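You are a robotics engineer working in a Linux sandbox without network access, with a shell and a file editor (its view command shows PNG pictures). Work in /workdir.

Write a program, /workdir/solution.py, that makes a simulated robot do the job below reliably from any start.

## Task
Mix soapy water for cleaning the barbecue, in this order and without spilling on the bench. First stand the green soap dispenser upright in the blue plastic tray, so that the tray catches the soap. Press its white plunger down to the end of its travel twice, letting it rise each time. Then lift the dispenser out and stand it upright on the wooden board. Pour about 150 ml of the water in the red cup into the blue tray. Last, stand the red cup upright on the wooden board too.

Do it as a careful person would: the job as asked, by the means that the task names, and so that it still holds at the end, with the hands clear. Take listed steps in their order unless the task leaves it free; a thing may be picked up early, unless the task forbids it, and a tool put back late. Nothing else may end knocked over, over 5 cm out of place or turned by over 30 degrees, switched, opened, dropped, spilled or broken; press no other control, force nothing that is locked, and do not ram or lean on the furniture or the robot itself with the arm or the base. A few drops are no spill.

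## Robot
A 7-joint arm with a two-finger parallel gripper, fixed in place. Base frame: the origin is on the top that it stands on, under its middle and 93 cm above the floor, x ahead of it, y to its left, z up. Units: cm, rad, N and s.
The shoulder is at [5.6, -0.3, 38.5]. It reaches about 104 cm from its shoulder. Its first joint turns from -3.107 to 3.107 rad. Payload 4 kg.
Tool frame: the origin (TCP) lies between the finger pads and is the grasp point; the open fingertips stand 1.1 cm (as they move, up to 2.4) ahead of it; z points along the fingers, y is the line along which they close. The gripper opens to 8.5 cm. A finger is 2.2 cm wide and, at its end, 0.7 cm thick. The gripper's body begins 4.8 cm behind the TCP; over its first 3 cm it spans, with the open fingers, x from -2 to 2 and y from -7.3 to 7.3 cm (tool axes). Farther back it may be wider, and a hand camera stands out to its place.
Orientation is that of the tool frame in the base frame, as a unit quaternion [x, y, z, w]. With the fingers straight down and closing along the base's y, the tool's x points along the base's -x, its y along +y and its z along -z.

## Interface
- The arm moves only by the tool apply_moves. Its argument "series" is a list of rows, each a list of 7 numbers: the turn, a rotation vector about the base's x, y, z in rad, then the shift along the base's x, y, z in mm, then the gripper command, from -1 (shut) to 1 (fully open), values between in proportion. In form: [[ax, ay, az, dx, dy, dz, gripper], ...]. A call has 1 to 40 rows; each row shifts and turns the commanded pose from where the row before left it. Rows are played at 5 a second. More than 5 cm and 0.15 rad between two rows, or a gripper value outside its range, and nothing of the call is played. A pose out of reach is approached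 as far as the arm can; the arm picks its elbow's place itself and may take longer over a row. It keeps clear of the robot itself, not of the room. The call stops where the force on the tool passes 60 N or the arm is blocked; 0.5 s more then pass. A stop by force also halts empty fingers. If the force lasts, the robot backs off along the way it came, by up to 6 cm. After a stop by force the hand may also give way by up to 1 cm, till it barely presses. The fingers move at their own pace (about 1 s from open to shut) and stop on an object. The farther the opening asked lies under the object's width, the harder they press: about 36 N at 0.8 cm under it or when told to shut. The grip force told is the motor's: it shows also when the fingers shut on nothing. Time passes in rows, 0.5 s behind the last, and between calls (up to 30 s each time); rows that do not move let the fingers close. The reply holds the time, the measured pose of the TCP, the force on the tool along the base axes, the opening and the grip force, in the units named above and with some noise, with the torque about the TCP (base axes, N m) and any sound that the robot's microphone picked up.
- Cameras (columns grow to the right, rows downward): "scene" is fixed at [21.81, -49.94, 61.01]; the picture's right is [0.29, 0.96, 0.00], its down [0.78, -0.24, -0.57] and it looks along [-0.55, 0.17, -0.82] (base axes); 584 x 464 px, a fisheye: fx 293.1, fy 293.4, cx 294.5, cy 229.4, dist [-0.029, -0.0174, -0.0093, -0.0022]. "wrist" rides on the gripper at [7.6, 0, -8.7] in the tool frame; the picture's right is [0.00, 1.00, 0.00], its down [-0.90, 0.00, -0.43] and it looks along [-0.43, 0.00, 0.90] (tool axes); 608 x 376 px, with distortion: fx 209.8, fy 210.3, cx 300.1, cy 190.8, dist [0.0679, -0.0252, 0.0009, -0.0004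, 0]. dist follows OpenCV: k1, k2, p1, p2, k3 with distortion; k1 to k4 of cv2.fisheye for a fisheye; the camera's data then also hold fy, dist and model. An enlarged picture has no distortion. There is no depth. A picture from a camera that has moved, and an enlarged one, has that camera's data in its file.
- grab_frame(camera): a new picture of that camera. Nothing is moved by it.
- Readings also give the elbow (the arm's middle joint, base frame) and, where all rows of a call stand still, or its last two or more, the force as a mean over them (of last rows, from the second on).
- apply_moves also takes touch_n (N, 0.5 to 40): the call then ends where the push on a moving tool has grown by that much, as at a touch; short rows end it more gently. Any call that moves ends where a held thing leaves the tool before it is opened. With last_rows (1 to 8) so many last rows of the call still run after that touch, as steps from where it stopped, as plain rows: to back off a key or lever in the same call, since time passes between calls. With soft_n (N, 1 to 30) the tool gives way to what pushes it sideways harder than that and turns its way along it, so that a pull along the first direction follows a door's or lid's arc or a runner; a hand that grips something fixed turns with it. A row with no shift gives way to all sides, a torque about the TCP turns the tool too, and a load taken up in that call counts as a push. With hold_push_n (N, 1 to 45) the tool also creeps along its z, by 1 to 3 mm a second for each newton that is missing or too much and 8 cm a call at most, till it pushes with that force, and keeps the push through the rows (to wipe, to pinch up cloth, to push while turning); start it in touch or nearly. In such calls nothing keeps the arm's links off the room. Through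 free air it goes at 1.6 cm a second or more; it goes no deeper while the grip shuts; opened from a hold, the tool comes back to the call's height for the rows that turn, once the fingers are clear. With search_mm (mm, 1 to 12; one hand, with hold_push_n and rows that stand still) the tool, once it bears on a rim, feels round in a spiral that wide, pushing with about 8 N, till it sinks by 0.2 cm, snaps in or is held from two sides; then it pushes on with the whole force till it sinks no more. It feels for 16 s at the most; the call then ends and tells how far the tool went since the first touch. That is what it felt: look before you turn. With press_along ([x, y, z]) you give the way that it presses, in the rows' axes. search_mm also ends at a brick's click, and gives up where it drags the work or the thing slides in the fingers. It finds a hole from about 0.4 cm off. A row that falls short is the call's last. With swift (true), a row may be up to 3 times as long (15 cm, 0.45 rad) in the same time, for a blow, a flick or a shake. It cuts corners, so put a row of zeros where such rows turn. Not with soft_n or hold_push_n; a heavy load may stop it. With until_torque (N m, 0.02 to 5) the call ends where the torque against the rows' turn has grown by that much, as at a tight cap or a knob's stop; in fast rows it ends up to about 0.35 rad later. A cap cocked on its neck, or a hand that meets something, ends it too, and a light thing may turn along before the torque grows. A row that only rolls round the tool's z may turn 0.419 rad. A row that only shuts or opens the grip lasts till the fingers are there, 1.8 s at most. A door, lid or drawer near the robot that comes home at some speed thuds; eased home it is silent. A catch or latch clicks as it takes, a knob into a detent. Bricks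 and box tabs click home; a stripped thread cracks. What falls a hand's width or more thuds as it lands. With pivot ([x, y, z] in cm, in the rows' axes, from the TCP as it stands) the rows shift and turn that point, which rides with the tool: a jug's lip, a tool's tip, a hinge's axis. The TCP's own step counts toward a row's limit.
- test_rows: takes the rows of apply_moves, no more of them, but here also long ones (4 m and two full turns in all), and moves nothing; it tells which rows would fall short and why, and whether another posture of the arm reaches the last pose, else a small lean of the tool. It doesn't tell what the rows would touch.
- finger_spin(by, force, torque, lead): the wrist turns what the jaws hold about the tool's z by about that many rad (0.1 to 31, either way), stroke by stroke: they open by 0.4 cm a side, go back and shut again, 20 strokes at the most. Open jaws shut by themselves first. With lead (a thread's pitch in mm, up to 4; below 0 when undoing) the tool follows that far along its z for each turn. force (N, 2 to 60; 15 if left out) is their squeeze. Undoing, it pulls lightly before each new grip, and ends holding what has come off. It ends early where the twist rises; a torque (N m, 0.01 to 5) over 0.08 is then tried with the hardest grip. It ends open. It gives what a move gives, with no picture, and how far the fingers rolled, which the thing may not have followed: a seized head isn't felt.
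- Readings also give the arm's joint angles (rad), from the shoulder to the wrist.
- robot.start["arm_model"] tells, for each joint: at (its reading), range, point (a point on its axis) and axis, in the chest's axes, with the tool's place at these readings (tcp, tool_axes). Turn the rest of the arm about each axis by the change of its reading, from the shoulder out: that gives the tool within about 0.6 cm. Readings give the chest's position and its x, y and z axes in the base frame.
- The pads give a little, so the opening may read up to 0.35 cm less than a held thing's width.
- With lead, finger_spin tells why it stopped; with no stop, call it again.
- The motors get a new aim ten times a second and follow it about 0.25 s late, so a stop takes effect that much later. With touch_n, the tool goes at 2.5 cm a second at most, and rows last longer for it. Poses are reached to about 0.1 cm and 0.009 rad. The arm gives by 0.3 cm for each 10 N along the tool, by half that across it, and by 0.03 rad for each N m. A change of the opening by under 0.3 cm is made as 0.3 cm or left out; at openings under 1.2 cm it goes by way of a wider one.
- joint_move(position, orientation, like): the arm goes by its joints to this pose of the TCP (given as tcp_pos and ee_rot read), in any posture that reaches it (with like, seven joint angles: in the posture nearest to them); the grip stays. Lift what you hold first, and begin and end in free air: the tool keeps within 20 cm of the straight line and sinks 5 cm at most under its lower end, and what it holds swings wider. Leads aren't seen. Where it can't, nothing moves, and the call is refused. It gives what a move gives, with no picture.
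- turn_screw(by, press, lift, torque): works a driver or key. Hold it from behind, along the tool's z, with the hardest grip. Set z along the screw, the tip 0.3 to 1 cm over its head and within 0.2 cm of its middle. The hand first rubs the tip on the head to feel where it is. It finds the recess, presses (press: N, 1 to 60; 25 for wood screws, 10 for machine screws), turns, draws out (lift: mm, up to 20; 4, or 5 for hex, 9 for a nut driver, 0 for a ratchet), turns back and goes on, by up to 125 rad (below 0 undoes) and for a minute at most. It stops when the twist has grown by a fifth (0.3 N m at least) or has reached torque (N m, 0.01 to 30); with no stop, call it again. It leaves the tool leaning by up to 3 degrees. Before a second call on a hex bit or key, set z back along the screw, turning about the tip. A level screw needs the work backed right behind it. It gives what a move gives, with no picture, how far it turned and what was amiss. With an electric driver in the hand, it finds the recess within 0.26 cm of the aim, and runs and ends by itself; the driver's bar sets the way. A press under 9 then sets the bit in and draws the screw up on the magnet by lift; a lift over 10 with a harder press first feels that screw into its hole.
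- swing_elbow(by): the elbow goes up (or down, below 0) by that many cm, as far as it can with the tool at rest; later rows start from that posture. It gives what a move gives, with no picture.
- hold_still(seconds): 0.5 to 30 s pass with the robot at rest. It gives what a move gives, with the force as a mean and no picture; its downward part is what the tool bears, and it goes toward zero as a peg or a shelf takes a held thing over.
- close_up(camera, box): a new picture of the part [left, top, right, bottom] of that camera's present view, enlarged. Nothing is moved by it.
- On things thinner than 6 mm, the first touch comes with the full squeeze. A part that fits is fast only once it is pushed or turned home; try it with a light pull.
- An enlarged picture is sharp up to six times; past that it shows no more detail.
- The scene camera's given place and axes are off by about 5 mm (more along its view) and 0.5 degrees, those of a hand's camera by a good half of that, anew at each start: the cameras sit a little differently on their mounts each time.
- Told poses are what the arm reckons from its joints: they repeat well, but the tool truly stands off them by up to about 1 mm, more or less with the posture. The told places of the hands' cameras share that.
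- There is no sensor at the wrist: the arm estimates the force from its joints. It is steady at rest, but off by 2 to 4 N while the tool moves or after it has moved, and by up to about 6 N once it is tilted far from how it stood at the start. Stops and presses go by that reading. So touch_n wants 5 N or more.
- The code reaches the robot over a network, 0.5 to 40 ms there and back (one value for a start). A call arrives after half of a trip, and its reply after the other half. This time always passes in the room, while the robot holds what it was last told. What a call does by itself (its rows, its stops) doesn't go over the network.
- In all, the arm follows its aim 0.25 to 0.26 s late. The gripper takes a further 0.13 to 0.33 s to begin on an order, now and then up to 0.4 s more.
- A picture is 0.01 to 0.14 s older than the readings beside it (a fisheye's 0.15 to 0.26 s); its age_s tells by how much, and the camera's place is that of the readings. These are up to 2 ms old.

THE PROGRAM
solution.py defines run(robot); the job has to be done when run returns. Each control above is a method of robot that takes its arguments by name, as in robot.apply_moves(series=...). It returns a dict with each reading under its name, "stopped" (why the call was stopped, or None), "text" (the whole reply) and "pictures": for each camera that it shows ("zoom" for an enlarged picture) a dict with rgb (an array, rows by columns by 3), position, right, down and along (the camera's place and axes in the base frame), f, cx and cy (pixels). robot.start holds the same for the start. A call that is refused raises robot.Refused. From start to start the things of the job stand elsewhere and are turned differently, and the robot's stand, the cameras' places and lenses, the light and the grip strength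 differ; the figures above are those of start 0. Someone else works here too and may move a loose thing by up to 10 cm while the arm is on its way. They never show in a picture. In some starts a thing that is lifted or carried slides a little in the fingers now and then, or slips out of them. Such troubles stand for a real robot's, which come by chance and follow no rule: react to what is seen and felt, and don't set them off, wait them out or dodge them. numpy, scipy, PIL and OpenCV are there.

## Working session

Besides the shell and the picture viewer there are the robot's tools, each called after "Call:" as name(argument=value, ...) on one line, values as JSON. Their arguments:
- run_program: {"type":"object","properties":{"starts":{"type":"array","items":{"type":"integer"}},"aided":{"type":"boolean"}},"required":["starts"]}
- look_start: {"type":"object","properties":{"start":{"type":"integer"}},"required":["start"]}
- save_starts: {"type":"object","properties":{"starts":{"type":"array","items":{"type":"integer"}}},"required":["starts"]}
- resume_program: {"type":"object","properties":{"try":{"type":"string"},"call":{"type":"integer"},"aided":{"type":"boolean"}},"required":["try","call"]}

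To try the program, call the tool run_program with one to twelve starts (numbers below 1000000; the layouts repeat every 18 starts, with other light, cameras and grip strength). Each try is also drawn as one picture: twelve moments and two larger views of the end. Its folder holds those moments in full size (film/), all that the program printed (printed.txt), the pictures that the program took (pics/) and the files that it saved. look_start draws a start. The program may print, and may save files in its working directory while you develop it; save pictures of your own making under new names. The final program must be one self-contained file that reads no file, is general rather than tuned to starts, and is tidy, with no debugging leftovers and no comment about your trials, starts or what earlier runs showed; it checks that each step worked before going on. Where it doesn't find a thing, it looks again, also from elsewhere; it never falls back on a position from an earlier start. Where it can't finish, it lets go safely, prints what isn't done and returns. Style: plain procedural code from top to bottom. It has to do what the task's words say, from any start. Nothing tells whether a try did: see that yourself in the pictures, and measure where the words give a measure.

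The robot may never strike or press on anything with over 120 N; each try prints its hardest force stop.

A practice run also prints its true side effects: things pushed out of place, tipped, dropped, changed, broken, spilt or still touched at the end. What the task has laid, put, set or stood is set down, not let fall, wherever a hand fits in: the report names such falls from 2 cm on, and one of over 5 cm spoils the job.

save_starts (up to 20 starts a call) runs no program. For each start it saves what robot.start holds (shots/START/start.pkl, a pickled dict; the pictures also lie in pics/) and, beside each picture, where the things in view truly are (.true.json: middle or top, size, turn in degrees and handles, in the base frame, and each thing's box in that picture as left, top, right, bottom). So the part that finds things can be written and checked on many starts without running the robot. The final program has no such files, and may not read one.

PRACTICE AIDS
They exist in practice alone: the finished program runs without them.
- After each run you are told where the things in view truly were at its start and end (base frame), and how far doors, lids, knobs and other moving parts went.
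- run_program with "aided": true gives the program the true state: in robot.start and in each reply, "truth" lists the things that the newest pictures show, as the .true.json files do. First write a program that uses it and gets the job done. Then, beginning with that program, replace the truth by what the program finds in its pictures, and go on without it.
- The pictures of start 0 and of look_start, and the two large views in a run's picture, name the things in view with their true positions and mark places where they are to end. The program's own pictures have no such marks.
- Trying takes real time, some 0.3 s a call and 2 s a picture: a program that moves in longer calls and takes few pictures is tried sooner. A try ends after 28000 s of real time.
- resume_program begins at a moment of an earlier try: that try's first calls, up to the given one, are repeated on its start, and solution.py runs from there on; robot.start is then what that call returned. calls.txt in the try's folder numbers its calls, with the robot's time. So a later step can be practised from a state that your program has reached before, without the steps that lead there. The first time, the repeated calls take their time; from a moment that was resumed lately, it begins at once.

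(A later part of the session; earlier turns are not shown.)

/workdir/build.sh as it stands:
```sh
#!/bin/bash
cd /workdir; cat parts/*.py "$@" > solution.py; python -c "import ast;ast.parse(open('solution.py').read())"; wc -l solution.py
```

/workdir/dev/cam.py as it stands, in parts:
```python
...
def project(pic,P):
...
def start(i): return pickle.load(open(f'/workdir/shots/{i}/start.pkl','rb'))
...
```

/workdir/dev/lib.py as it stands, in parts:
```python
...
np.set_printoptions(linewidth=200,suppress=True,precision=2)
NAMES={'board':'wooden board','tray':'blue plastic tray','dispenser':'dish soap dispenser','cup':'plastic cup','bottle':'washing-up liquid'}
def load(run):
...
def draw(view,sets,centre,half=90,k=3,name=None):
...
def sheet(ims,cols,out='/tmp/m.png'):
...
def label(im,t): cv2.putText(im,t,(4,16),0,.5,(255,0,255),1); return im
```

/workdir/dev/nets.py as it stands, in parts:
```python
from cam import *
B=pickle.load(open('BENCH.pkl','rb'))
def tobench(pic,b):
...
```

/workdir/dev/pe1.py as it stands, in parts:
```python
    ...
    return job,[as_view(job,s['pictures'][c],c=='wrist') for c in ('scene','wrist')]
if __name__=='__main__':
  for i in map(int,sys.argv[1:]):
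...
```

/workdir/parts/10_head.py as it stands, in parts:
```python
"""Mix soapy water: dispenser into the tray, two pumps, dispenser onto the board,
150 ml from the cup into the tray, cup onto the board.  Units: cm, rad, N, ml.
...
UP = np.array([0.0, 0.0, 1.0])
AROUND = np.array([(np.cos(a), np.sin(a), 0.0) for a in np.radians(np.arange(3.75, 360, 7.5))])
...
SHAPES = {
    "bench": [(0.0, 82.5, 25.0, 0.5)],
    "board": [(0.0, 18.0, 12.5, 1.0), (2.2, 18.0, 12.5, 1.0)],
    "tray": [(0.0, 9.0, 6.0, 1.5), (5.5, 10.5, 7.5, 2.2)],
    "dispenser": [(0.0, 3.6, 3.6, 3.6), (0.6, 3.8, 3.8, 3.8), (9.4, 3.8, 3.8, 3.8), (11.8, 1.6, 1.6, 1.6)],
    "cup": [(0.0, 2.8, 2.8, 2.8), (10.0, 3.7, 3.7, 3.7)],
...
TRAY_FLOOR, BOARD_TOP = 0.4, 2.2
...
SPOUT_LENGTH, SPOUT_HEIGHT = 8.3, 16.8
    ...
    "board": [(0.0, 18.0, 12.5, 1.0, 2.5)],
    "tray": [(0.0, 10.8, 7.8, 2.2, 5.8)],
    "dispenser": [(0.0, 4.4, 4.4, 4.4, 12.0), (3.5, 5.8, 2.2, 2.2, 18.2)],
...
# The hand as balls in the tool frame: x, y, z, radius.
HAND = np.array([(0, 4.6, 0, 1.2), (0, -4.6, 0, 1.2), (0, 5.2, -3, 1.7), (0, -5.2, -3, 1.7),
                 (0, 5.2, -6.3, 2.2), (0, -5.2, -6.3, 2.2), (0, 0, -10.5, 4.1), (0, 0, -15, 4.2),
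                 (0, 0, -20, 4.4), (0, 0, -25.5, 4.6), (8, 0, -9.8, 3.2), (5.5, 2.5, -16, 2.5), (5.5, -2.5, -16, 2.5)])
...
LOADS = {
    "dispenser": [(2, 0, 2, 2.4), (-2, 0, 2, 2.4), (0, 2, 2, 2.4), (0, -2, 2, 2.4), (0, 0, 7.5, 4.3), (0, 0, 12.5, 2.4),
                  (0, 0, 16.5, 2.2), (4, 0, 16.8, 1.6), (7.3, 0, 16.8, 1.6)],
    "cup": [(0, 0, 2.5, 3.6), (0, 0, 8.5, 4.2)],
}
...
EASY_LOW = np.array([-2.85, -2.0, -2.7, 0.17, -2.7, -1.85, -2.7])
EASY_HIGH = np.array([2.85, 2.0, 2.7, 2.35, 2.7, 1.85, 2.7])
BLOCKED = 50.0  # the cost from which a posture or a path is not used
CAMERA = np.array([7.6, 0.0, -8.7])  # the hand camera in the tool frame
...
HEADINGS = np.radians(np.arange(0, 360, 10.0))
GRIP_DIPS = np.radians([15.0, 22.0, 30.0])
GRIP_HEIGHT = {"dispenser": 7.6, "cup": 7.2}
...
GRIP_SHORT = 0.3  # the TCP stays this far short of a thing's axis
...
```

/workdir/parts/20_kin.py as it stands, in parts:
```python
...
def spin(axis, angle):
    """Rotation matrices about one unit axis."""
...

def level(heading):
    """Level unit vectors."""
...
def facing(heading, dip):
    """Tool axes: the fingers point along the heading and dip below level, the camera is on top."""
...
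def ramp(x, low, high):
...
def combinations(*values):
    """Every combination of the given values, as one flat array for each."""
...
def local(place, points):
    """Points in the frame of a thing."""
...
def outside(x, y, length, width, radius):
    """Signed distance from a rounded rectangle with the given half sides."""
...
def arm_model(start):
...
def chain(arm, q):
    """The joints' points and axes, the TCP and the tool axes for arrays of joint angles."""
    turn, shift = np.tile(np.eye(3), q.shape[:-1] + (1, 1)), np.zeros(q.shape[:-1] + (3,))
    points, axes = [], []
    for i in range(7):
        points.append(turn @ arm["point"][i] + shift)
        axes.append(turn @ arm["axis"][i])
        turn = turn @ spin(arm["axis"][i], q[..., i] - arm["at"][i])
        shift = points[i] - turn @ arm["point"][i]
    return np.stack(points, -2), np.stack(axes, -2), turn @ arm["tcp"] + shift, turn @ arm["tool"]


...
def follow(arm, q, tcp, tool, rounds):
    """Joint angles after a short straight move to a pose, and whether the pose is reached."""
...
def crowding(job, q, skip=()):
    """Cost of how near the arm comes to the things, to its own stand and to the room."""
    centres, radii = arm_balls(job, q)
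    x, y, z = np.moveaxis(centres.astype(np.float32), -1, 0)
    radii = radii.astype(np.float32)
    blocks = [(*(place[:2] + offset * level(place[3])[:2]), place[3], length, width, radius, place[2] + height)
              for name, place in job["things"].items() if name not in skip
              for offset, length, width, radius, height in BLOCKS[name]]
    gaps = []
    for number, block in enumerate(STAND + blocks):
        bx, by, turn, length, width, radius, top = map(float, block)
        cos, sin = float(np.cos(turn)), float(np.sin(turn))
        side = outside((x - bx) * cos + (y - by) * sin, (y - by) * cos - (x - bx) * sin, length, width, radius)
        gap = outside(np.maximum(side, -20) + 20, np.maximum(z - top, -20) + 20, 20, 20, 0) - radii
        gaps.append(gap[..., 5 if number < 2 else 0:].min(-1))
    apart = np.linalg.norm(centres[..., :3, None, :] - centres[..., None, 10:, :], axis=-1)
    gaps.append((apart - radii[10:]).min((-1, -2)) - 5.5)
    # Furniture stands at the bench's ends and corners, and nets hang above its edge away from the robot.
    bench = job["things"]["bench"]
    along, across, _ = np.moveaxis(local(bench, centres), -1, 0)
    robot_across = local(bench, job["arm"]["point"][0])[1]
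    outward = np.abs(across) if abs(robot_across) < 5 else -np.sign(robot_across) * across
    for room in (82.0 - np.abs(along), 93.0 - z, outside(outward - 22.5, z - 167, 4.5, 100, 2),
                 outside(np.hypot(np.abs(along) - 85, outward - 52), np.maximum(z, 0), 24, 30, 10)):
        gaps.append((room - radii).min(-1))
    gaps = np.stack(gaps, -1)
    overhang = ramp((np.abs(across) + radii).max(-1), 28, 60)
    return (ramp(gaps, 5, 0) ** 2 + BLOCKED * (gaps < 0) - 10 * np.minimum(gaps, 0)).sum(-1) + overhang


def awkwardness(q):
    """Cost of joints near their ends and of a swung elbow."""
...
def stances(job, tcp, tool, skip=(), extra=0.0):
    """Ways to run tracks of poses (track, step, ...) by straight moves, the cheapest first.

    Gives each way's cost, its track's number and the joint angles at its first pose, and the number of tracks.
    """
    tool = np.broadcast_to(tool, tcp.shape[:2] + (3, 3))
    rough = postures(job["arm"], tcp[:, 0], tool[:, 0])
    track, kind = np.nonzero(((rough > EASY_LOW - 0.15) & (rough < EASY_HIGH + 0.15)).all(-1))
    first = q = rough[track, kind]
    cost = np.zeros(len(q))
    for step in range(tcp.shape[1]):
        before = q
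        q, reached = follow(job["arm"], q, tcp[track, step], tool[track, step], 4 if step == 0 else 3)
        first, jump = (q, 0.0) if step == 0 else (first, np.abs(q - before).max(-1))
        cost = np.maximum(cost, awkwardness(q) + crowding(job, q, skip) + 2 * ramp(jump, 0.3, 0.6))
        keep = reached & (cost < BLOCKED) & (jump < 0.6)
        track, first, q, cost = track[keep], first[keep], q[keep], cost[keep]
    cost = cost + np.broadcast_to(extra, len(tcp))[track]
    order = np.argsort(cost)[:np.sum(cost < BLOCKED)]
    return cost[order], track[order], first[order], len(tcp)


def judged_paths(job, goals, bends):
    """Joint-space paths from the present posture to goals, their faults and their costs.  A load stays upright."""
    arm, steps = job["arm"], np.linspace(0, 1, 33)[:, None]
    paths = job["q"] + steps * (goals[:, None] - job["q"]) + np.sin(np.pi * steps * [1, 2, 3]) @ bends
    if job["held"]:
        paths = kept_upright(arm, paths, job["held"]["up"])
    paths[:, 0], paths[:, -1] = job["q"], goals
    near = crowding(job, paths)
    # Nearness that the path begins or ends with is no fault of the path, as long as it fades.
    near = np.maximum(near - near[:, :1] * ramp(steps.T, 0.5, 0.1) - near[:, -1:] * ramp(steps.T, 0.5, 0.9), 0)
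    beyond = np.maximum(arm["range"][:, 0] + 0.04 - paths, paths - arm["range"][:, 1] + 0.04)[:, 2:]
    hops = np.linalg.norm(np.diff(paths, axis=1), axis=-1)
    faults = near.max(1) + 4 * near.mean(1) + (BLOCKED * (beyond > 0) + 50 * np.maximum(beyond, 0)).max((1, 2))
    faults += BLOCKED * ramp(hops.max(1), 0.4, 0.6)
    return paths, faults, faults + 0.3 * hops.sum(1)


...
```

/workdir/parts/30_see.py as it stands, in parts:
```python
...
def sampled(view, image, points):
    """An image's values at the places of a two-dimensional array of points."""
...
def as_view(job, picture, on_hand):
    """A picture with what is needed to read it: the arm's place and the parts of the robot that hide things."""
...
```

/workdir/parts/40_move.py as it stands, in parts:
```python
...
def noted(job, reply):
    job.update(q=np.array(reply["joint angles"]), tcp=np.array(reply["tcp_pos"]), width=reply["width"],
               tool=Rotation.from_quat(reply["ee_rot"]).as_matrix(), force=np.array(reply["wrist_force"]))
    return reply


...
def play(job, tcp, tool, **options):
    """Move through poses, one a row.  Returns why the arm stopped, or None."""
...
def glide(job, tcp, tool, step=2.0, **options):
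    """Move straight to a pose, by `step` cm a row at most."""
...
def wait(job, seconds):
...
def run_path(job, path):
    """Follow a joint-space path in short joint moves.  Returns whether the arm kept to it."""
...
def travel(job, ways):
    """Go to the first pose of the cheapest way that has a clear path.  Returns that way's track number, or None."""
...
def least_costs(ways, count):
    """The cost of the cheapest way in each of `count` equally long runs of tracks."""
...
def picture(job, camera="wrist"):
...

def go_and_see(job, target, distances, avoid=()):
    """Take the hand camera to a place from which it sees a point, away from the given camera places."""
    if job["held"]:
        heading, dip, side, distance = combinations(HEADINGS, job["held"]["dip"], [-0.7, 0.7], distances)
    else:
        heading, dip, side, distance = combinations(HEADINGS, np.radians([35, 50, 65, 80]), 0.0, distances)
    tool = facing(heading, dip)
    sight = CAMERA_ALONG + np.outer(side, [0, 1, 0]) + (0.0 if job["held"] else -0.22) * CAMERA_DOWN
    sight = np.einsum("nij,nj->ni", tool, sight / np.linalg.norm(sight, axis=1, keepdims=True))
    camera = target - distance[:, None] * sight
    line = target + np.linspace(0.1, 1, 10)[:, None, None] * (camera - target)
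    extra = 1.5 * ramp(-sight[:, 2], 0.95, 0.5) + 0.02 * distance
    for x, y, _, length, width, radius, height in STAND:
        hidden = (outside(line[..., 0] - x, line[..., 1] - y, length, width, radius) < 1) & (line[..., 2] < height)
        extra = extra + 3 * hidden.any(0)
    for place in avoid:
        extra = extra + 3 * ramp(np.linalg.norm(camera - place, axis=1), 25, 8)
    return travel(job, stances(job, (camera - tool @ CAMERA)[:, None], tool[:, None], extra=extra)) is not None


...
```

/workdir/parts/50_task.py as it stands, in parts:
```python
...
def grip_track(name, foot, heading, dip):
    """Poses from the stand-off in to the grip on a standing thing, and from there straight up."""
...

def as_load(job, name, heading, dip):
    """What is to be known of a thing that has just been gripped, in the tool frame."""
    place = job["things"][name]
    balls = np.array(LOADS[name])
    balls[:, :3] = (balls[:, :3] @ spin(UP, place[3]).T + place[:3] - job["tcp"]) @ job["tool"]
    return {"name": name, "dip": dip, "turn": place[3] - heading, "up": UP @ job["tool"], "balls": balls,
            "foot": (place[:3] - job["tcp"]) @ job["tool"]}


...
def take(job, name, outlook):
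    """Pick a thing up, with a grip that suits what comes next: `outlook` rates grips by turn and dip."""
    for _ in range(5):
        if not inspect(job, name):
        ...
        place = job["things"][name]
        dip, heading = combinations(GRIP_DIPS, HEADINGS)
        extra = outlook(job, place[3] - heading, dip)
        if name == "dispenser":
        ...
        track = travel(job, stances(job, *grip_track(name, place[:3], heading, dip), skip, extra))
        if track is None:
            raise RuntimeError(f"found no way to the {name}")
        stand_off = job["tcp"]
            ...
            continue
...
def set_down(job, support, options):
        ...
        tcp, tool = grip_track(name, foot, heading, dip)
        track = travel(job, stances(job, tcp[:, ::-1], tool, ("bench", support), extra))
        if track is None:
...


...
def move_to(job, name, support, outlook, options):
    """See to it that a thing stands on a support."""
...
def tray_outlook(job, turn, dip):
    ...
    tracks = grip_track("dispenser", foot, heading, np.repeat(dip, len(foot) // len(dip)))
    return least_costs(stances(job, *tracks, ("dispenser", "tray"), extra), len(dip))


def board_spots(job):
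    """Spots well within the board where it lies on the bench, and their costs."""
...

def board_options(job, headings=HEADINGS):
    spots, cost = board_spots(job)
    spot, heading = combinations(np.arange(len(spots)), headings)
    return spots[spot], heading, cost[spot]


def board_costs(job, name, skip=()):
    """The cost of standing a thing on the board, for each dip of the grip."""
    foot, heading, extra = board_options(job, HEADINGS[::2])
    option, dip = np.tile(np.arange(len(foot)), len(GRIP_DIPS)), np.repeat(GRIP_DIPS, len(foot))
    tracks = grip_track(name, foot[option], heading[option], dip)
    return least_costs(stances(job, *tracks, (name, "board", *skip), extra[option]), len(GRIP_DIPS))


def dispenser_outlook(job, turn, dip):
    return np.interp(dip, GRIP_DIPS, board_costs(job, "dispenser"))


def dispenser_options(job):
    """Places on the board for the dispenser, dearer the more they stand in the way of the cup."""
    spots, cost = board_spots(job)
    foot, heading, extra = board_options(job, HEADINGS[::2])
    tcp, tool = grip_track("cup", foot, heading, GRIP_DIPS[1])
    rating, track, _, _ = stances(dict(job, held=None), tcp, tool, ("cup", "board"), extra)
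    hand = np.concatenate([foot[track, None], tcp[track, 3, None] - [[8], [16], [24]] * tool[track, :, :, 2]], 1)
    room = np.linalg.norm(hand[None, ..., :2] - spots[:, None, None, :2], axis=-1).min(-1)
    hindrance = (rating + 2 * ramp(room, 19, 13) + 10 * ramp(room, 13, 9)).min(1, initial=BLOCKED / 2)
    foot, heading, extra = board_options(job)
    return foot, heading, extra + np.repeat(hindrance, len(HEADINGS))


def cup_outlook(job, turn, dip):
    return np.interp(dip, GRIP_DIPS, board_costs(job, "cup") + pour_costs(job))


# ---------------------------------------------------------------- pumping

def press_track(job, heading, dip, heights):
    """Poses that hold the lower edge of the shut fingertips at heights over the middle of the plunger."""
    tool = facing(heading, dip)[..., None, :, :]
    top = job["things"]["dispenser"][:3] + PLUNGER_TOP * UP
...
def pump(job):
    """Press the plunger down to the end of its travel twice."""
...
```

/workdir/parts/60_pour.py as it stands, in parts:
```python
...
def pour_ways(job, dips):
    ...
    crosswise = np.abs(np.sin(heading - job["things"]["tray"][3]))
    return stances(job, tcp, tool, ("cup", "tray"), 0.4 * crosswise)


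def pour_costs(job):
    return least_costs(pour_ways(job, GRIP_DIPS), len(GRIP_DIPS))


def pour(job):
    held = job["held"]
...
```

```bash
cd /workdir && sed -i 's/^PAD = .*#/PAD = ([-0.98, 0.98], [4.25, 5.03], [-2.5, 1.04])  #/' parts/10_head.py && grep -n "^PAD" parts/10_head.py && cd dev && cat > t11.py <<'E'
from lib import *
import cam
# pick the start pictures in which the scene camera sees the hand camera best
C=[]
for i in list(range(117)):
    s=cam.start(i); job={'arm':arm_model(s),'held':None,'camera_shift':np.zeros(3)}; noted(job,s)
    V=as_view(job,s['pictures']['scene'],False); c=job['tcp']+job['tool']@[5,0,-10]
    u,v,ok=project(V,c); d=np.linalg.norm(c-V['position'])
    if ok and 70<u<510 and 70<v<400: C.append((d,i,V,job,c))
C.sort(key=lambda x:x[0]); ims=[]
for d,i,V,job,c in C[:12]:
    P=[]
    for b in HAND[10:]:
        ray=job['tcp']+job['tool']@b[:3]-V['position']; pl=np.linalg.svd(ray[None])[2][1:]
        P.append(job['tcp']+job['tool']@b[:3]+b[3]*AROUND[:,:2]@pl)
    ims.append(label(draw(V,[(np.vstack(P),(255,0,255)),((job['tcp']+job['tool']@CAMERA)[None],(0,255,0))],c,110,2),'%d %s'%(i,(V['position']-c)@job['tool'])))
sheet(ims,4)
E
python t11.py
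```

```text
46:PAD = ([-0.98, 0.98], [4.25, 5.03], [-2.5, 1.04])  # an open finger's end, as bounds in x, y and z
```

View /tmp/m.png

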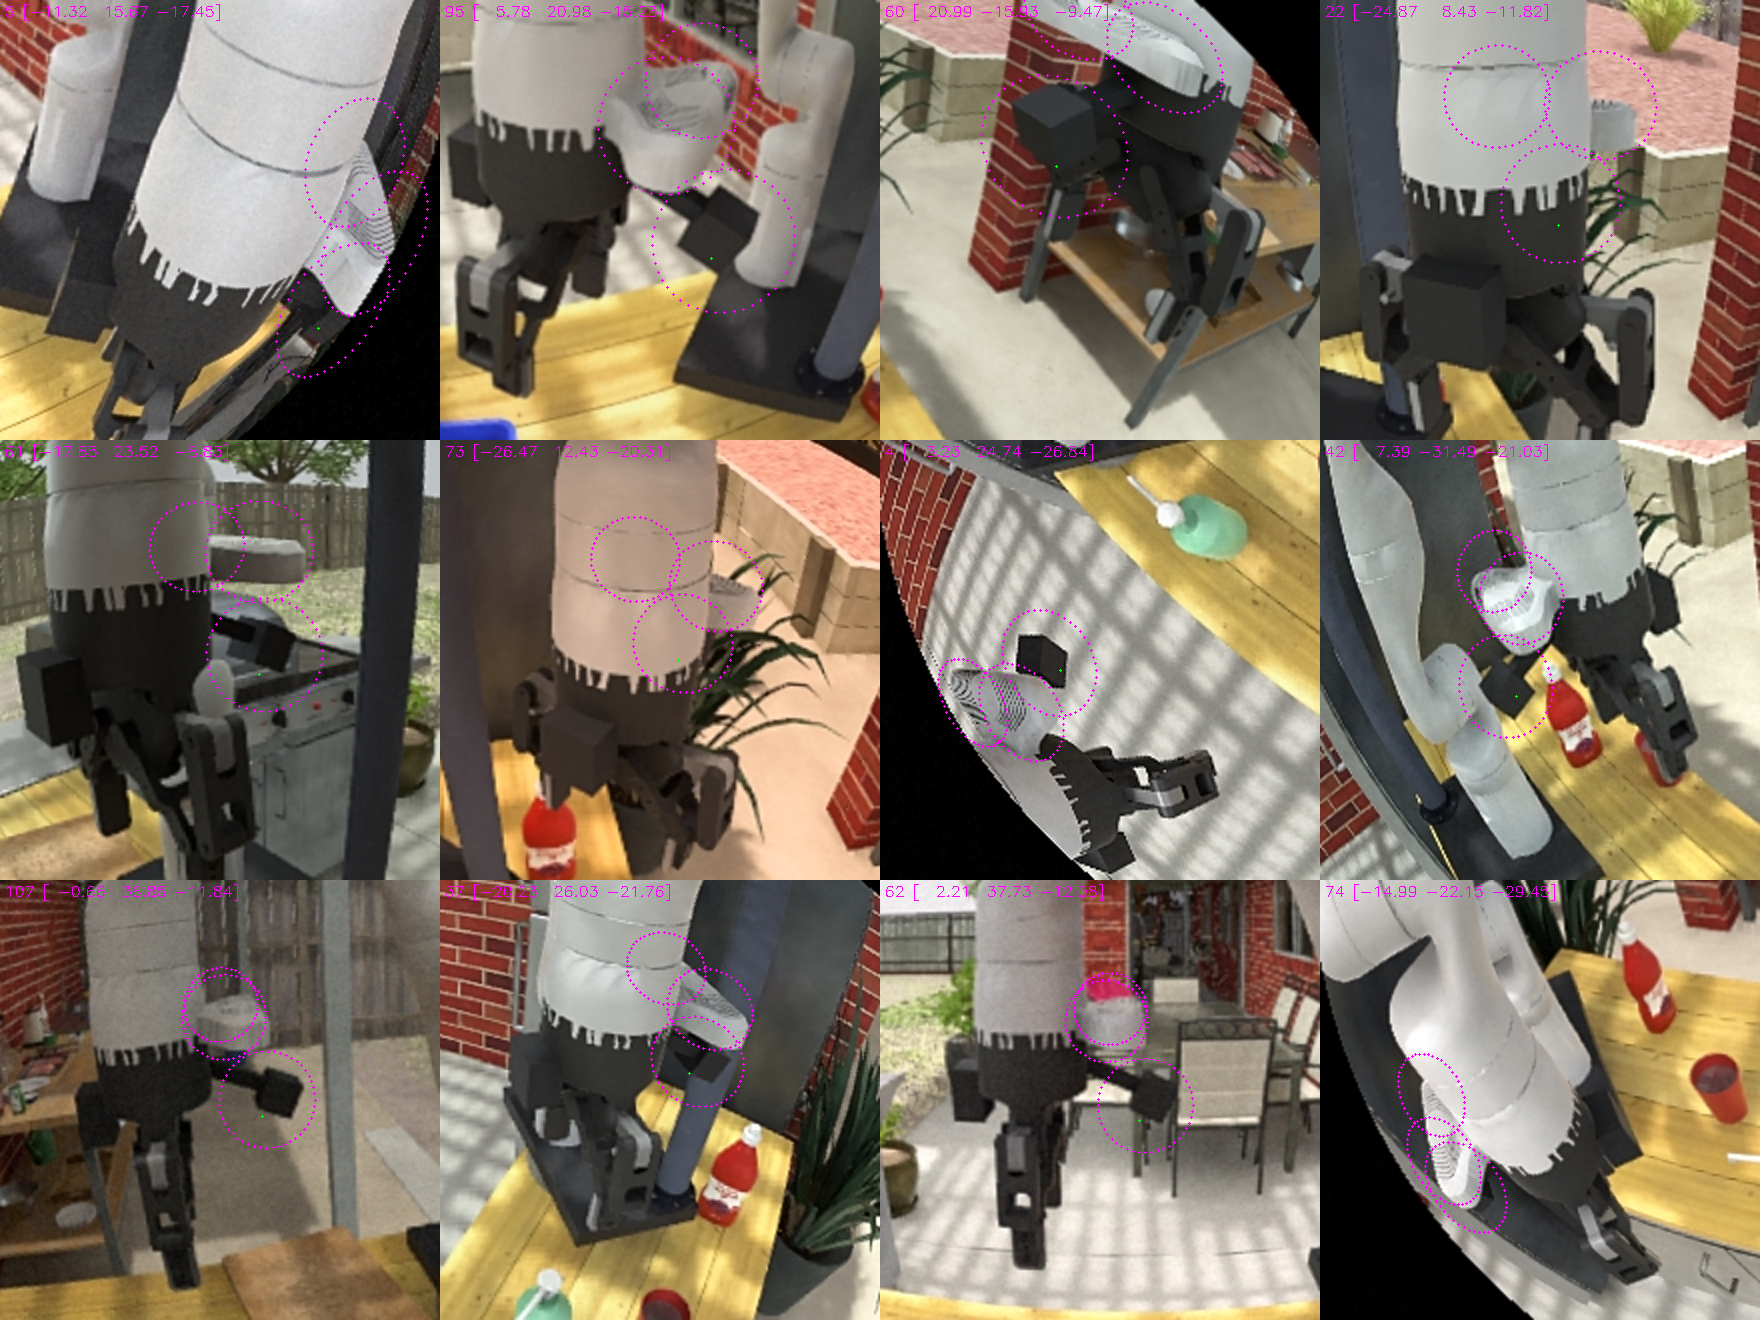

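```bash
cd /workdir/dev && cat > t12.py <<'E'
from lib import *
import cam
C=[]
for i in list(range(117)):
    s=cam.start(i); job={'arm':arm_model(s),'held':None,'camera_shift':np.zeros(3)}; noted(job,s)
    V=as_view(job,s['pictures']['scene'],False); c=job['tcp']+job['tool']@[0,0,-10]
    u,v,ok=project(V,c); r=(V['position']-c)@job['tool']; d=np.linalg.norm(r)
    if ok and 60<u<520 and 60<v<410: C.append((abs(r[1])/d-d/400,abs(r[0])/d-d/400,i,V,job,r))
ims=[]
for key,ax in ((0,0),(1,1)):
  for _,_,i,V,job,r in sorted(C,key=lambda x:-x[key])[:4]:
    a,z=np.meshgrid(np.arange(-11,11,.05),np.arange(-20,3,.05)); P=np.zeros(a.shape+(3,)); P[...,ax]=a; P[...,2]=z
    if ax==1: P[...,0]=8.3 if r[0]>0 else -5
    im=sampled(V,np.ascontiguousarray(V['rgb'][...,::-1]),job['tcp']+P@job['tool'].T); im=(255*(im/255.)**.6).astype('u1')
    for x in range(-10,11,2):
        for zz in range(-18,3,2): cv2.circle(im,(int((x+11)*20),int((zz+20)*20)),2 if x%10==0 and zz%10==0 else 1,(255,0,255),-1)
    ims.append(label(im,'%d %s'%(i,r)))
sheet(ims,4)
E
python t12.py
```

```text
(no output)
```

View /tmp/m.png

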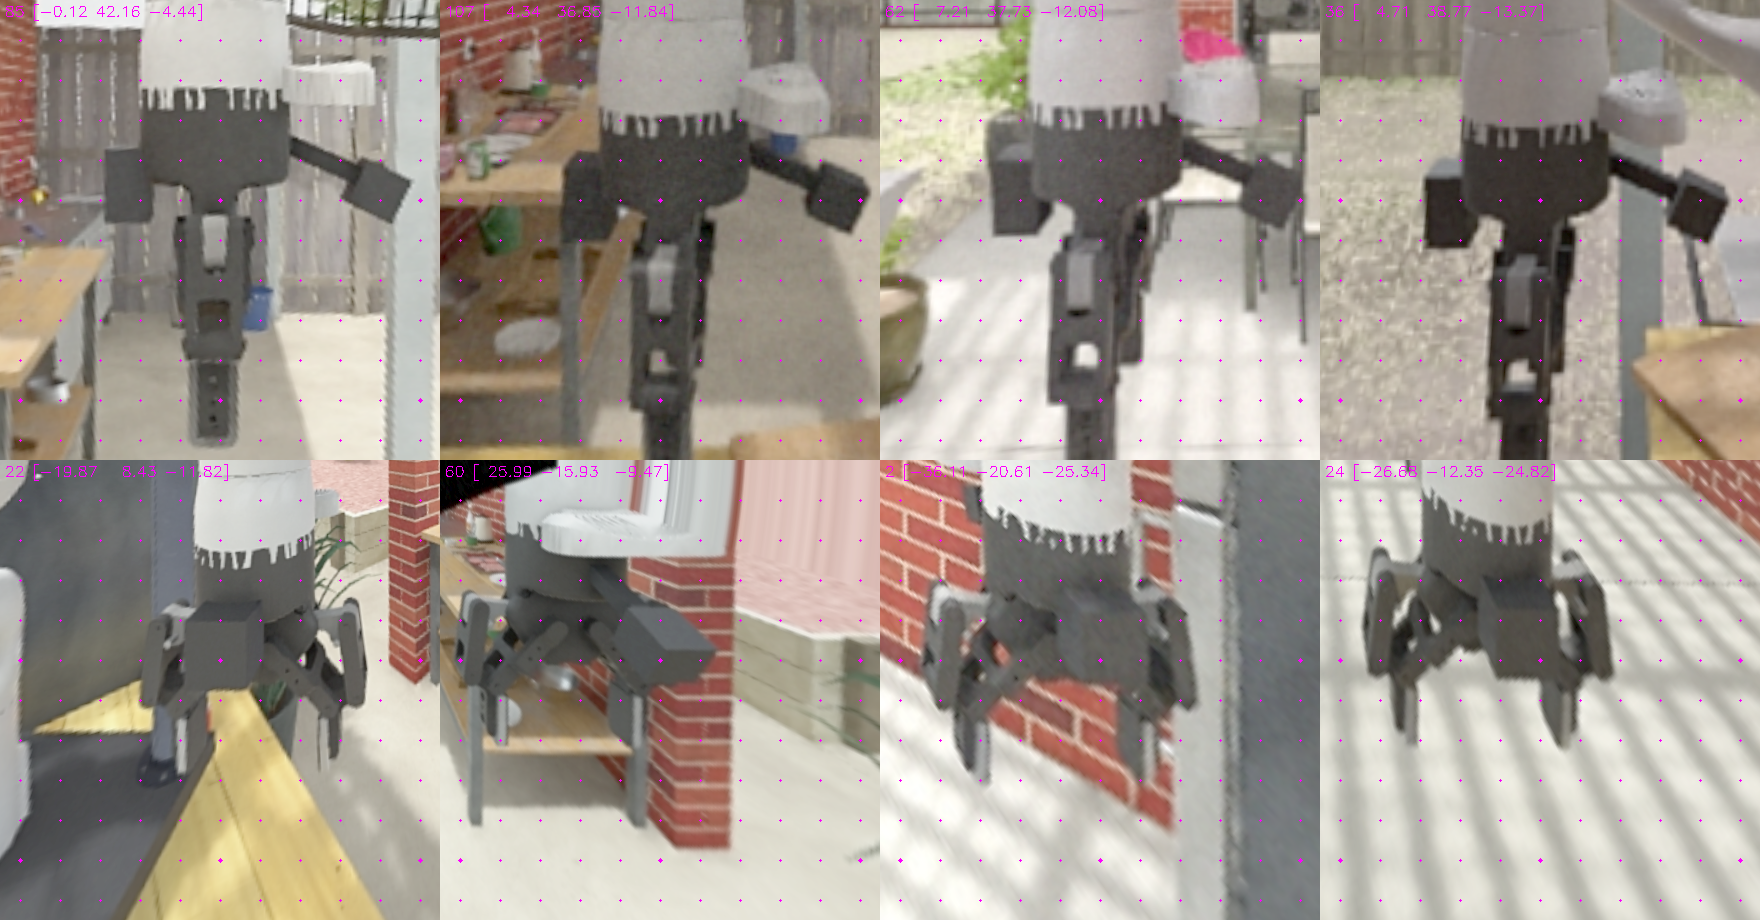

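```bash
cd /workdir && python - <<'E'
p='parts/10_head.py'; s=open(p).read()
old=s[s.index("HAND = np.array"):s.index("PAD =")]
new='''HAND = np.array([(0, 4.6, 0, 1.2), (0, -4.6, 0, 1.2), (0, 5.2, -3, 1.7), (0, -5.2, -3, 1.7), (0, 5.2, -6.3, 2.2),
                 (0, -5.2, -6.3, 2.2), (0, 0, -11.5, 4.1), (0, 0, -15.5, 4.2), (0, 0, -20, 4.4), (0, 0, -25.5, 4.6),
                 (8.1, 0, -10, 2.0), (5.3, 0, -11.5, 1.2), (6, 2.6, -15.6, 2.3), (6, -2.6, -15.6, 2.3),
                 (-4, 0, -10.2, 2.6)])
'''
s=s.replace(old,new)
s=s.replace("EASY_HIGH = np.array([2.85,","EASY_HIGH = np.array([2.15,")
s=s.replace("GRIP_DIPS = np.radians([15.0, 22.0, 30.0])",'GRIP_DIPS = {"dispenser": np.radians([18.0, 25.0, 32.0, 40.0]), "cup": np.radians([16.0, 23.0, 30.0, 38.0])}')
s=s.replace('"tray": [(0.0, 10.8, 7.8, 2.2, 5.8)]','"tray": [(0.0, 11.0, 8.0, 2.2, 5.7)]')
open(p,'w').write(s)

p='parts/50_task.py'; s=open(p).read()
s=s.replace('''def as_load(''','''def spout_cost(turn, dip):
    """Cost of how near the hand comes to the plunger and the spout, turned that far from the hand's heading."""
    tcp, tool = grip_track("dispenser", np.zeros(3), -turn, dip)
    hand = tcp[:, 3, None] + HAND[:, :3] @ tool[:, 0].swapaxes(-1, -2)
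    top = np.array(LOADS["dispenser"])[6:]
    gap = (np.linalg.norm(hand[:, :, None] - top[:, :3], axis=-1) - HAND[:, 3:] - top[:, 3]).min((1, 2))
    return 1.5 * ramp(gap, 2.5, 0) ** 2 + BLOCKED * (gap < 0)


def as_load(''')
old=s[s.index("        dip, heading = combinations(GRIP_DIPS, HEADINGS)"):s.index("        if track is None:\n            raise RuntimeError(f\"found no way to the")]
new='''        dip, heading = combinations(GRIP_DIPS[name], HEADINGS)
        extra = outlook(job, place[3] - heading, dip)
        if name == "dispenser":
            extra = extra + spout_cost(place[3] - heading, dip)
        track = travel(job, stances(job, *grip_track(name, place[:3], heading, dip), (name,), extra))
'''
s=s.replace(old,new)
s=s.replace('stances(job, tcp[:, ::-1], tool, ("bench", support), extra)','stances(job, tcp[:, ::-1], tool, extra=extra)')
s=s.replace('stances(job, *tracks, ("dispenser", "tray"), extra)','stances(job, *tracks, ("dispenser",), extra)')
old=s[s.index("def board_options"):s.index("# ---------------------------------------------------------------- pumping")]
new='''def board_options(job, headings=HEADINGS):
    """Feet, headings and costs for standing a thing on the board, well apart from the dispenser."""
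    spots, cost = board_spots(job)
    if job["things"].get("dispenser", np.zeros(4))[2] == BOARD_TOP:
        room = outside(*(local(job["things"]["dispenser"], spots)[:, :2] - [2, 0]).T, 6, 4, 4)
        cost = cost + ramp(room, 12, 6) + BLOCKED * (room < 6)
    spot, heading = combinations(np.arange(len(spots)), headings)
    return spots[spot], heading, cost[spot]


def board_costs(job, name):
    """The cost of standing a thing on the board, for each dip of the grip."""
    foot, heading, extra = board_options(job, HEADINGS[::2])
    dip, option = combinations(GRIP_DIPS[name], np.arange(len(foot)))
    tracks = grip_track(name, foot[option], heading[option], dip)
    return least_costs(stances(job, *tracks, (name,), extra[option]), len(GRIP_DIPS[name]))


def dispenser_outlook(job, turn, dip):
    return np.interp(dip, GRIP_DIPS["dispenser"], board_costs(job, "dispenser"))


def dispenser_options(job):
    """Places on the board for the dispenser, dearer the more they stand in the way of the cup."""
    foot, heading, extra = board_options(job, HEADINGS[::2])
    tcp, tool = grip_track("cup", foot, heading, GRIP_DIPS["cup"][0])
    rating, track, _, _ = stances(job, tcp, tool, ("cup",), extra)
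    hand = np.concatenate([foot[track, None], tcp[track, 3, None] - [[8], [16], [24]] * tool[track, :, :, 2]], 1)
    foot, heading, extra = board_options(job)
    hindrance = 0.0
    for point in (foot, foot + 0.7 * SPOUT_LENGTH * level(heading + job["held"]["turn"])):
        room = np.linalg.norm(hand[..., :2] - point[:, None, None, :2], axis=-1).min(-1)
        hindrance = np.maximum(hindrance, ramp(room, 18, 13) + 10 * ramp(room, 13, 8))
    return foot, heading, extra + (rating + hindrance).min(1, initial=BLOCKED / 2)


def cup_outlook(job, turn, dip):
    dips = GRIP_DIPS["cup"]
    return np.interp(dip, dips, board_costs(job, "cup") + least_costs(pour_ways(job, dips), len(dips)))


'''
s=s.replace(old,new); open(p,'w').write(s)
p='parts/60_pour.py'; s=open(p).read()
s=s.replace(s[s.index("def pour_costs"):s.index("def pour(")],"").replace('("cup", "tray"), 0.4','("cup",), 0.4')
open(p,'w').write(s)
p='parts/20_kin.py'; s=open(p).read()
s=s.replace('''    tool = np.broadcast_to(tool, tcp.shape[:2] + (3, 3))
''','''    job, tool = dict(job, held=None), np.broadcast_to(tool, tcp.shape[:2] + (3, 3))
''')
open(p,'w').write(s)
p='parts/10_head.py'; s=open(p).read()
s=s.replace("(0, 0, 16.5, 2.2), (4, 0, 16.8, 1.6), (7.3, 0, 16.8, 1.6)]","(0, 0, 16.4, 2.0), (2.8, 0, 16.7, 1.3), (5.2, 0, 16.7, 1.3), (7.6, 0, 16.3, 1.5)]")
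open(p,'w').write(s)
E
cd dev && cat > fake.py <<'E'
"""Kinematic stand-in: tests the planner alone."""
import lib, cam
from lib import *
TH=pickle.load(open('TH.pkl','rb')); B=pickle.load(open('BENCH.pkl','rb'))
class Fake:
    class Refused(Exception): pass
    def __init__(s,st): s.start=st; s.arm=arm_model(st); s.q=np.array(st['joint angles']); s.w=8.5; s.moved=0; s.rows=0
    def rep(s,stopped=None):
        _,_,p,R=chain(s.arm,s.q)
        return {'joint angles':s.q,'tcp_pos':p,'ee_rot':Rotation.from_matrix(R).as_quat(),'width':s.w,'wrist_force':[0,0,0],'stopped':stopped}
    def joint_move(s,position,orientation,like): s.moved+=np.abs(like-s.q).max(); s.q=np.array(like); return s.rep()
    def hold_still(s,seconds): return s.rep()
    def apply_moves(s,series,**k):
        _,_,p,R=chain(s.arm,s.q)
        for r in series:
            p=p+np.array(r[3:6])/10; R=Rotation.from_rotvec(r[:3]).as_matrix()@R; s.q,ok=follow(s.arm,s.q,p,R,3)
        s.w=8.5 if series[-1][6]>.9 else 7.25
        return s.rep()
def trial(i,seed,verbose=False):
    st=cam.start(i); t=TH[i%18]; b=B[i%18]; rng=np.random.default_rng(seed)
    P=lambda n,d=0: np.array([*t[n]['centre'][:2],0,np.radians(t[n]['yaw']+d)])
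    th={'bench':np.array([b[0],b[1],0,b[2]]),'board':P('wooden board'),'tray':P('blue plastic tray'),'dispenser':P('dish soap dispenser',-90),'cup':P('plastic cup')}
    if 'washing-up liquid' in t: th['bottle']=P('washing-up liquid')
    what=''
    if seed:
        what=['dispenser','cup'][seed%2]
        for _ in range(100):
            p=th[what].copy(); p[:3]+=rng.uniform(6,10)*level(rng.uniform(0,6.3))
            g=[outside(*local(o,p[:3])[:2],*SHAPES[n][-1 if n in('tray','board') else 0][1:]) for n,o in th.items() if n not in(what,'bench')]
            if min(g)>5.5 and outside(p[0],p[1]-4.5,11.5,17.5,1)>5.5 and outside(*local(th['bench'],p[:3])[:2],82,25,0)<-4.5 and np.hypot(p[0]-5.6,p[1])<99.5: th[what]=p; break
    r=Fake(st); job={'robot':r,'arm':r.arm,'things':th,'held':None,'grip':1,'dice':np.random.default_rng(0)}; noted(job,r.rep())
    notes=[]
    def inspect(job,name):
        return go_and_see(job,job['things'][name][:3]+0.7*SHAPES[name][-1][0]*UP,[34.,42.])
    def lower(job,tcp,tool): glide(job,tcp,tool); return True
    lib.inspect=inspect; lib.settled_look=lambda job,name:0.0; lib.look_into_cup=lambda job:None; lib.lower=lower; lib.stroke=lambda *a:True
    if hasattr(lib,'fake_hooks'): lib.fake_hooks()
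    def tr(job,ways):
        k=travel(job,ways); c=ways[0][ways[1]==k].min() if k is not None else 99
        notes.append((sys._getframe(1).f_code.co_name,c,worst[0])); worst[0]=0; return k
    worst=[0]
    def rp(job,path): worst[0]=max(worst[0],crowding(job,path)[3:].max()); return run_path(job,path)
    lib.travel=tr; lib.run_path=rp; t0=time.time(); res='ok'
    try:
        move_to(job,'dispenser','tray',tray_outlook,tray_options); pump(job); move_to(job,'dispenser','board',dispenser_outlook,dispenser_options)
        take(job,'cup',cup_outlook); pour(job); move_to(job,'cup','board',cup_outlook,board_options)
    except RuntimeError as e: res='FAIL '+str(e)
    return '%3d L%2d s%d %s %s | %s | path max %.1f moved %.0f t%.0f'%(i,i%18,seed,what[:4],res,' '.join('%s %.1f'%(n[:4],c) for n,c,w in notes if n!='go_and_see' or c>50),max(w for _,_,w in notes),r.moved,time.time()-t0)
def go(a): return trial(*a)
if __name__=='__main__':
    import multiprocessing as mp
    jobs=eval(sys.argv[1])
    with mp.Pool(2) as p:
        for o in p.imap(go,jobs): print(o,flush=True)
E
cat > lib.py.new <<'E'
E
rm lib.py.new; OMP_NUM_THREADS=1 OPENBLAS_NUM_THREADS=1 python fake.py "[(i,0) for i in range(18,36)]"
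```

```text
 18 L 0 s0  FAIL found no way to the cup | take 3.3 set_ 1.6 pump 1.2 take 0.9 set_ 1.1 take 99.0 | path max 67.2 moved 24 t3
 19 L 1 s0  ok | take 1.9 set_ 0.6 pump 0.0 take 0.7 set_ 0.9 take 1.2 pour 0.9 set_ 0.3 | path max 0.6 moved 18 t3
 20 L 2 s0  ok | take 1.5 set_ 1.0 pump 0.0 take 0.7 set_ 1.7 take 1.7 pour 0.7 set_ 0.8 | path max 1.0 moved 20 t4
 21 L 3 s0  ok | take 1.4 set_ 0.9 pump 0.0 take 0.7 set_ 1.1 take 1.4 pour 0.9 set_ 0.4 | path max 1.0 moved 20 t3
 22 L 4 s0  ok | take 1.9 set_ 0.9 pump 0.6 take 1.2 set_ 1.1 take 1.2 pour 0.8 set_ 0.3 | path max 57.8 moved 18 t4
 23 L 5 s0  ok | take 1.0 set_ 1.6 pump 0.5 take 0.8 set_ 0.8 take 1.1 pour 1.2 set_ 0.3 | path max 0.6 moved 17 t4
 24 L 6 s0  ok | take 1.6 set_ 1.7 pump 0.0 take 0.8 set_ 0.7 take 1.2 pour 0.6 set_ 0.4 | path max 1.0 moved 23 t4
 25 L 7 s0  FAIL found no way to the cup | take 2.2 set_ 3.8 pump 2.6 take 1.2 set_ 1.5 take 99.0 | path max 0.9 moved 18 t4
 26 L 8 s0  ok | take 1.5 set_ 1.6 pump 0.5 take 0.8 set_ 0.9 take 0.9 pour 1.0 set_ 0.3 | path max 0.6 moved 14 t4
 27 L 9 s0  FAIL found no way to the cup | take 1.7 set_ 1.0 pump 1.1 take 1.4 set_ 1.8 take 99.0 | path max 104.9 moved 20 t5
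 28 L10 s0  ok | take 1.6 set_ 0.6 pump 0.5 take 0.6 set_ 0.8 take 1.3 pour 0.8 set_ 0.3 | path max 0.9 moved 19 t4
 29 L11 s0  ok | take 1.3 set_ 0.9 pump 0.5 take 0.6 set_ 0.7 take 1.3 pour 1.1 set_ 0.2 | path max 0.8 moved 21 t5
 30 L12 s0  ok | take 0.8 set_ 0.7 pump 0.5 take 1.8 set_ 2.0 take 2.3 pour 0.2 set_ 1.1 | path max 78.0 moved 29 t6
 31 L13 s0  ok | take 1.0 set_ 0.9 pump 0.2 take 1.2 set_ 2.3 take 1.6 pour 0.9 set_ 0.7 | path max 89.5 moved 29 t4
 32 L14 s0  FAIL found no way to the cup | take 2.6 set_ 1.0 pump 1.9 take 1.0 set_ 1.3 take 99.0 | path max 0.6 moved 15 t5
 33 L15 s0  ok | take 1.2 set_ 0.8 pump 0.9 take 0.9 set_ 1.1 take 1.0 pour 0.8 set_ 0.2 | path max 79.8 moved 26 t4
 34 L16 s0  ok | take 1.8 set_ 0.6 pump 0.0 take 1.0 set_ 2.5 take 1.8 pour 0.5 set_ 0.7 | path max 1.2 moved 17 t4
 35 L17 s0  ok | take 1.1 set_ 0.6 pump 0.9 take 0.9 set_ 2.0 take 1.8 pour 0.9 set_ 1.1 | path max 0.7 moved 23 t4
```

```bash
cd /workdir && python - <<'E'
p='parts/20_kin.py'; s=open(p).read()
s=s.replace('''    """Cost of how near the arm comes to the things, to its own stand and to the room."""''','''    """Costs of how near the arm comes to each thing, to its own stand and to the parts of the room."""''')
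s=s.replace('''    overhang = ramp((np.abs(across) + radii).max(-1), 28, 60)
    return (ramp(gaps, 5, 0) ** 2 + BLOCKED * (gaps < 0) - 10 * np.minimum(gaps, 0)).sum(-1) + overhang
''','''    overhang = ramp((np.abs(across) + radii).max(-1, keepdims=True), 28, 60)
    return np.append(ramp(gaps, 5, 0) ** 2 + BLOCKED * (gaps < 0) - 10 * np.minimum(gaps, 0), overhang, -1)
''')
s=s.replace("awkwardness(q) + crowding(job, q, skip) +","awkwardness(q) + crowding(job, q, skip).sum(-1) +")
s=s.replace("near = np.maximum(near - near[:, :1] * ramp(steps.T, 0.5, 0.1) - near[:, -1:] * ramp(steps.T, 0.5, 0.9), 0)",
"near = np.maximum(near - near[:, :1] * ramp(steps, 0.5, 0.1) - near[:, -1:] * ramp(steps, 0.5, 0.9), 0).sum(-1)")
open(p,'w').write(s)
E
cat > parts/60_pour.py <<'E'


# ---------------------------------------------------------------- pouring

def look_into_cup(job):
    view = picture(job)
    u, v, _ = project(view, job["tcp"] + job["tool"] @ (job["held"]["foot"] + 9 * job["held"]["up"]))
    box = [max(int(u) - 130, 0), max(int(v) - 110, 0), int(u) + 130, min(int(v) + 110, view["rgb"].shape[0])]
    return as_view(job, job["robot"].close_up(camera="wrist", box=box)["pictures"]["zoom"], True)


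def pour_track(job, heading, side, dip, rim, tilts):
    """Poses that tip the cup about its lip, low over the middle of the tray.

    It tips toward `side` of the hand's heading; `rim` is the middle of its mouth in the tool frame.
    """
    upright, way = facing(-side, dip), heading + side
    tool = spin(UP, way)[..., None, :, :] @ spin([0, 1, 0], tilts) @ upright[..., None, :, :]
    lip = rim + CUP_MOUTH * upright[..., 0, :]
    over = job["things"]["tray"][:3] - 1.5 * level(way)[..., None, :] + np.outer(8 + CUP_HEIGHT * np.cos(tilts), UP)
    return over - (tool @ lip[..., None, :, None])[..., 0], tool


def pour_ways(job, dips):
    """Ways to pour for each dip of the grip, and the headings and sides of their tracks."""
    dip, heading, side = combinations(dips, HEADINGS, np.radians([-90, -45, 0, 45, 90]))
    rim = np.array([GRIP_SHORT, 0, CUP_HEIGHT - GRIP_HEIGHT["cup"]]) @ facing(0.0, dip)
    tcp, tool = pour_track(job, heading, side, dip, rim, np.linspace(0, 1.4, 8))
    crosswise = np.abs(np.sin(heading + side - job["things"]["tray"][3]))
    return stances(job, tcp, tool, ("cup",), 0.4 * crosswise), heading, side


def pour(job):
    held = job["held"]
    if not inspect(job, "tray"):
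        raise RuntimeError("did not see the tray")
    ways, heading, side = pour_ways(job, held["dip"])
    track = travel(job, ways)
    if track is None:
        raise RuntimeError("found no way to pour")
    look_into_cup(job)
    rim = held["foot"] + CUP_HEIGHT * held["up"]
    tcp, tool = pour_track(job, heading[track], side[track], held["dip"], rim, np.linspace(0, np.radians(65), 30))
    play(job, tcp, tool)
    wait(job, 3.0)
    play(job, tcp[::-2], tool[::-2])
    glide(job, tcp[0], tool[0])
    wait(job, 1.0)
    look_into_cup(job)
E
sed -i 's/least_costs(pour_ways(job, dips), len(dips))/least_costs(pour_ways(job, dips)[0], len(dips))/' parts/50_task.py
sed -i 's/^SPOUT_LENGTH, .*/&\nCUP_HEIGHT, CUP_MOUTH = 10.0, 3.6/' parts/10_head.py
cd dev; sed -i 's/crowding(job,path)\[3:\].max()/crowding(job,path)[3:].sum(-1).max()/' fake.py;  OMP_NUM_THREADS=1 OPENBLAS_NUM_THREADS=1 python fake.py "[(i,0) for i in range(18,36)]"; OMP_NUM_THREADS=1 OPENBLAS_NUM_THREADS=1 python fake.py "[(i%117,i) for i in range(1,150)]" > /tmp/f.txt; grep -c ok /tmp/f.txt; grep FAIL /tmp/f.txt
```

```text
 18 L 0 s0  ok | take 3.3 set_ 1.6 pump 1.2 take 0.9 set_ 1.1 take 2.0 pour 1.3 set_ 0.4 | path max 67.3 moved 35 t7
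 19 L 1 s0  ok | take 1.9 set_ 0.6 pump 0.0 take 0.7 set_ 0.9 take 1.2 pour 0.9 set_ 0.3 | path max 0.6 moved 18 t4
 20 L 2 s0  ok | take 1.5 set_ 1.0 pump 0.0 take 0.7 set_ 1.7 take 1.5 pour 0.2 set_ 0.8 | path max 0.6 moved 19 t5
 21 L 3 s0  ok | take 1.6 set_ 0.6 pump 0.0 take 0.7 set_ 1.1 take 1.3 pour 0.6 set_ 0.3 | path max 1.0 moved 21 t5
 22 L 4 s0  ok | take 1.9 set_ 0.9 pump 0.6 take 1.2 set_ 1.1 take 1.2 pour 0.8 set_ 0.3 | path max 57.8 moved 19 t5
 23 L 5 s0  ok | take 1.0 set_ 1.6 pump 0.5 take 0.8 set_ 0.8 take 1.1 pour 1.5 set_ 0.3 | path max 0.6 moved 17 t5
 24 L 6 s0  ok | take 1.6 set_ 1.7 pump 0.0 take 0.8 set_ 0.7 take 1.2 pour 0.9 set_ 0.4 | path max 0.6 moved 20 t4
 25 L 7 s0  ok | take 2.2 set_ 3.8 pump 2.6 take 1.2 set_ 1.5 take 2.2 pour 1.5 set_ 1.1 | path max 1.2 moved 26 t7
 26 L 8 s0  ok | take 1.5 set_ 1.6 pump 0.5 take 0.8 set_ 0.9 take 0.9 pour 1.5 set_ 0.3 | path max 0.6 moved 13 t4
 27 L 9 s0  ok | take 1.7 set_ 1.0 pump 1.1 take 1.4 set_ 1.8 take 1.8 pour 1.1 set_ 0.3 | path max 112.2 moved 36 t8
 28 L10 s0  ok | take 1.6 set_ 0.6 pump 0.5 take 0.6 set_ 0.8 take 1.3 pour 0.8 set_ 0.3 | path max 0.9 moved 19 t5
 29 L11 s0  ok | take 1.3 set_ 0.9 pump 0.5 take 0.6 set_ 0.7 take 1.1 pour 0.8 set_ 0.2 | path max 0.7 moved 25 t5
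 30 L12 s0  ok | take 0.8 set_ 0.7 pump 1.2 take 1.4 set_ 2.3 take 2.6 pour 0.7 set_ 1.0 | path max 1.2 moved 35 t5
 31 L13 s0  ok | take 1.0 set_ 0.9 pump 0.2 take 1.2 set_ 2.3 take 1.2 pour 0.5 set_ 1.2 | path max 89.5 moved 26 t5
 32 L14 s0  ok | take 2.6 set_ 1.0 pump 1.9 take 1.0 set_ 1.3 take 2.6 pour 1.1 set_ 0.5 | path max 1.4 moved 23 t10
 33 L15 s0  ok | take 1.2 set_ 0.8 pump 0.9 take 0.9 set_ 1.1 take 1.0 pour 0.8 set_ 0.2 | path max 69.8 moved 27 t4
 34 L16 s0  ok | take 1.8 set_ 0.6 pump 0.0 take 1.1 set_ 2.6 take 1.7 pour 1.0 set_ 1.2 | path max 0.7 moved 24 t5
 35 L17 s0  ok | take 1.1 set_ 0.6 pump 0.9 take 0.9 set_ 2.0 take 1.8 pour 0.9 set_ 1.0 | path max 0.7 moved 25 t5
149
```

```bash
cd /workdir && ./build.sh dev/tail.py
```

```text
1111 solution.py
```

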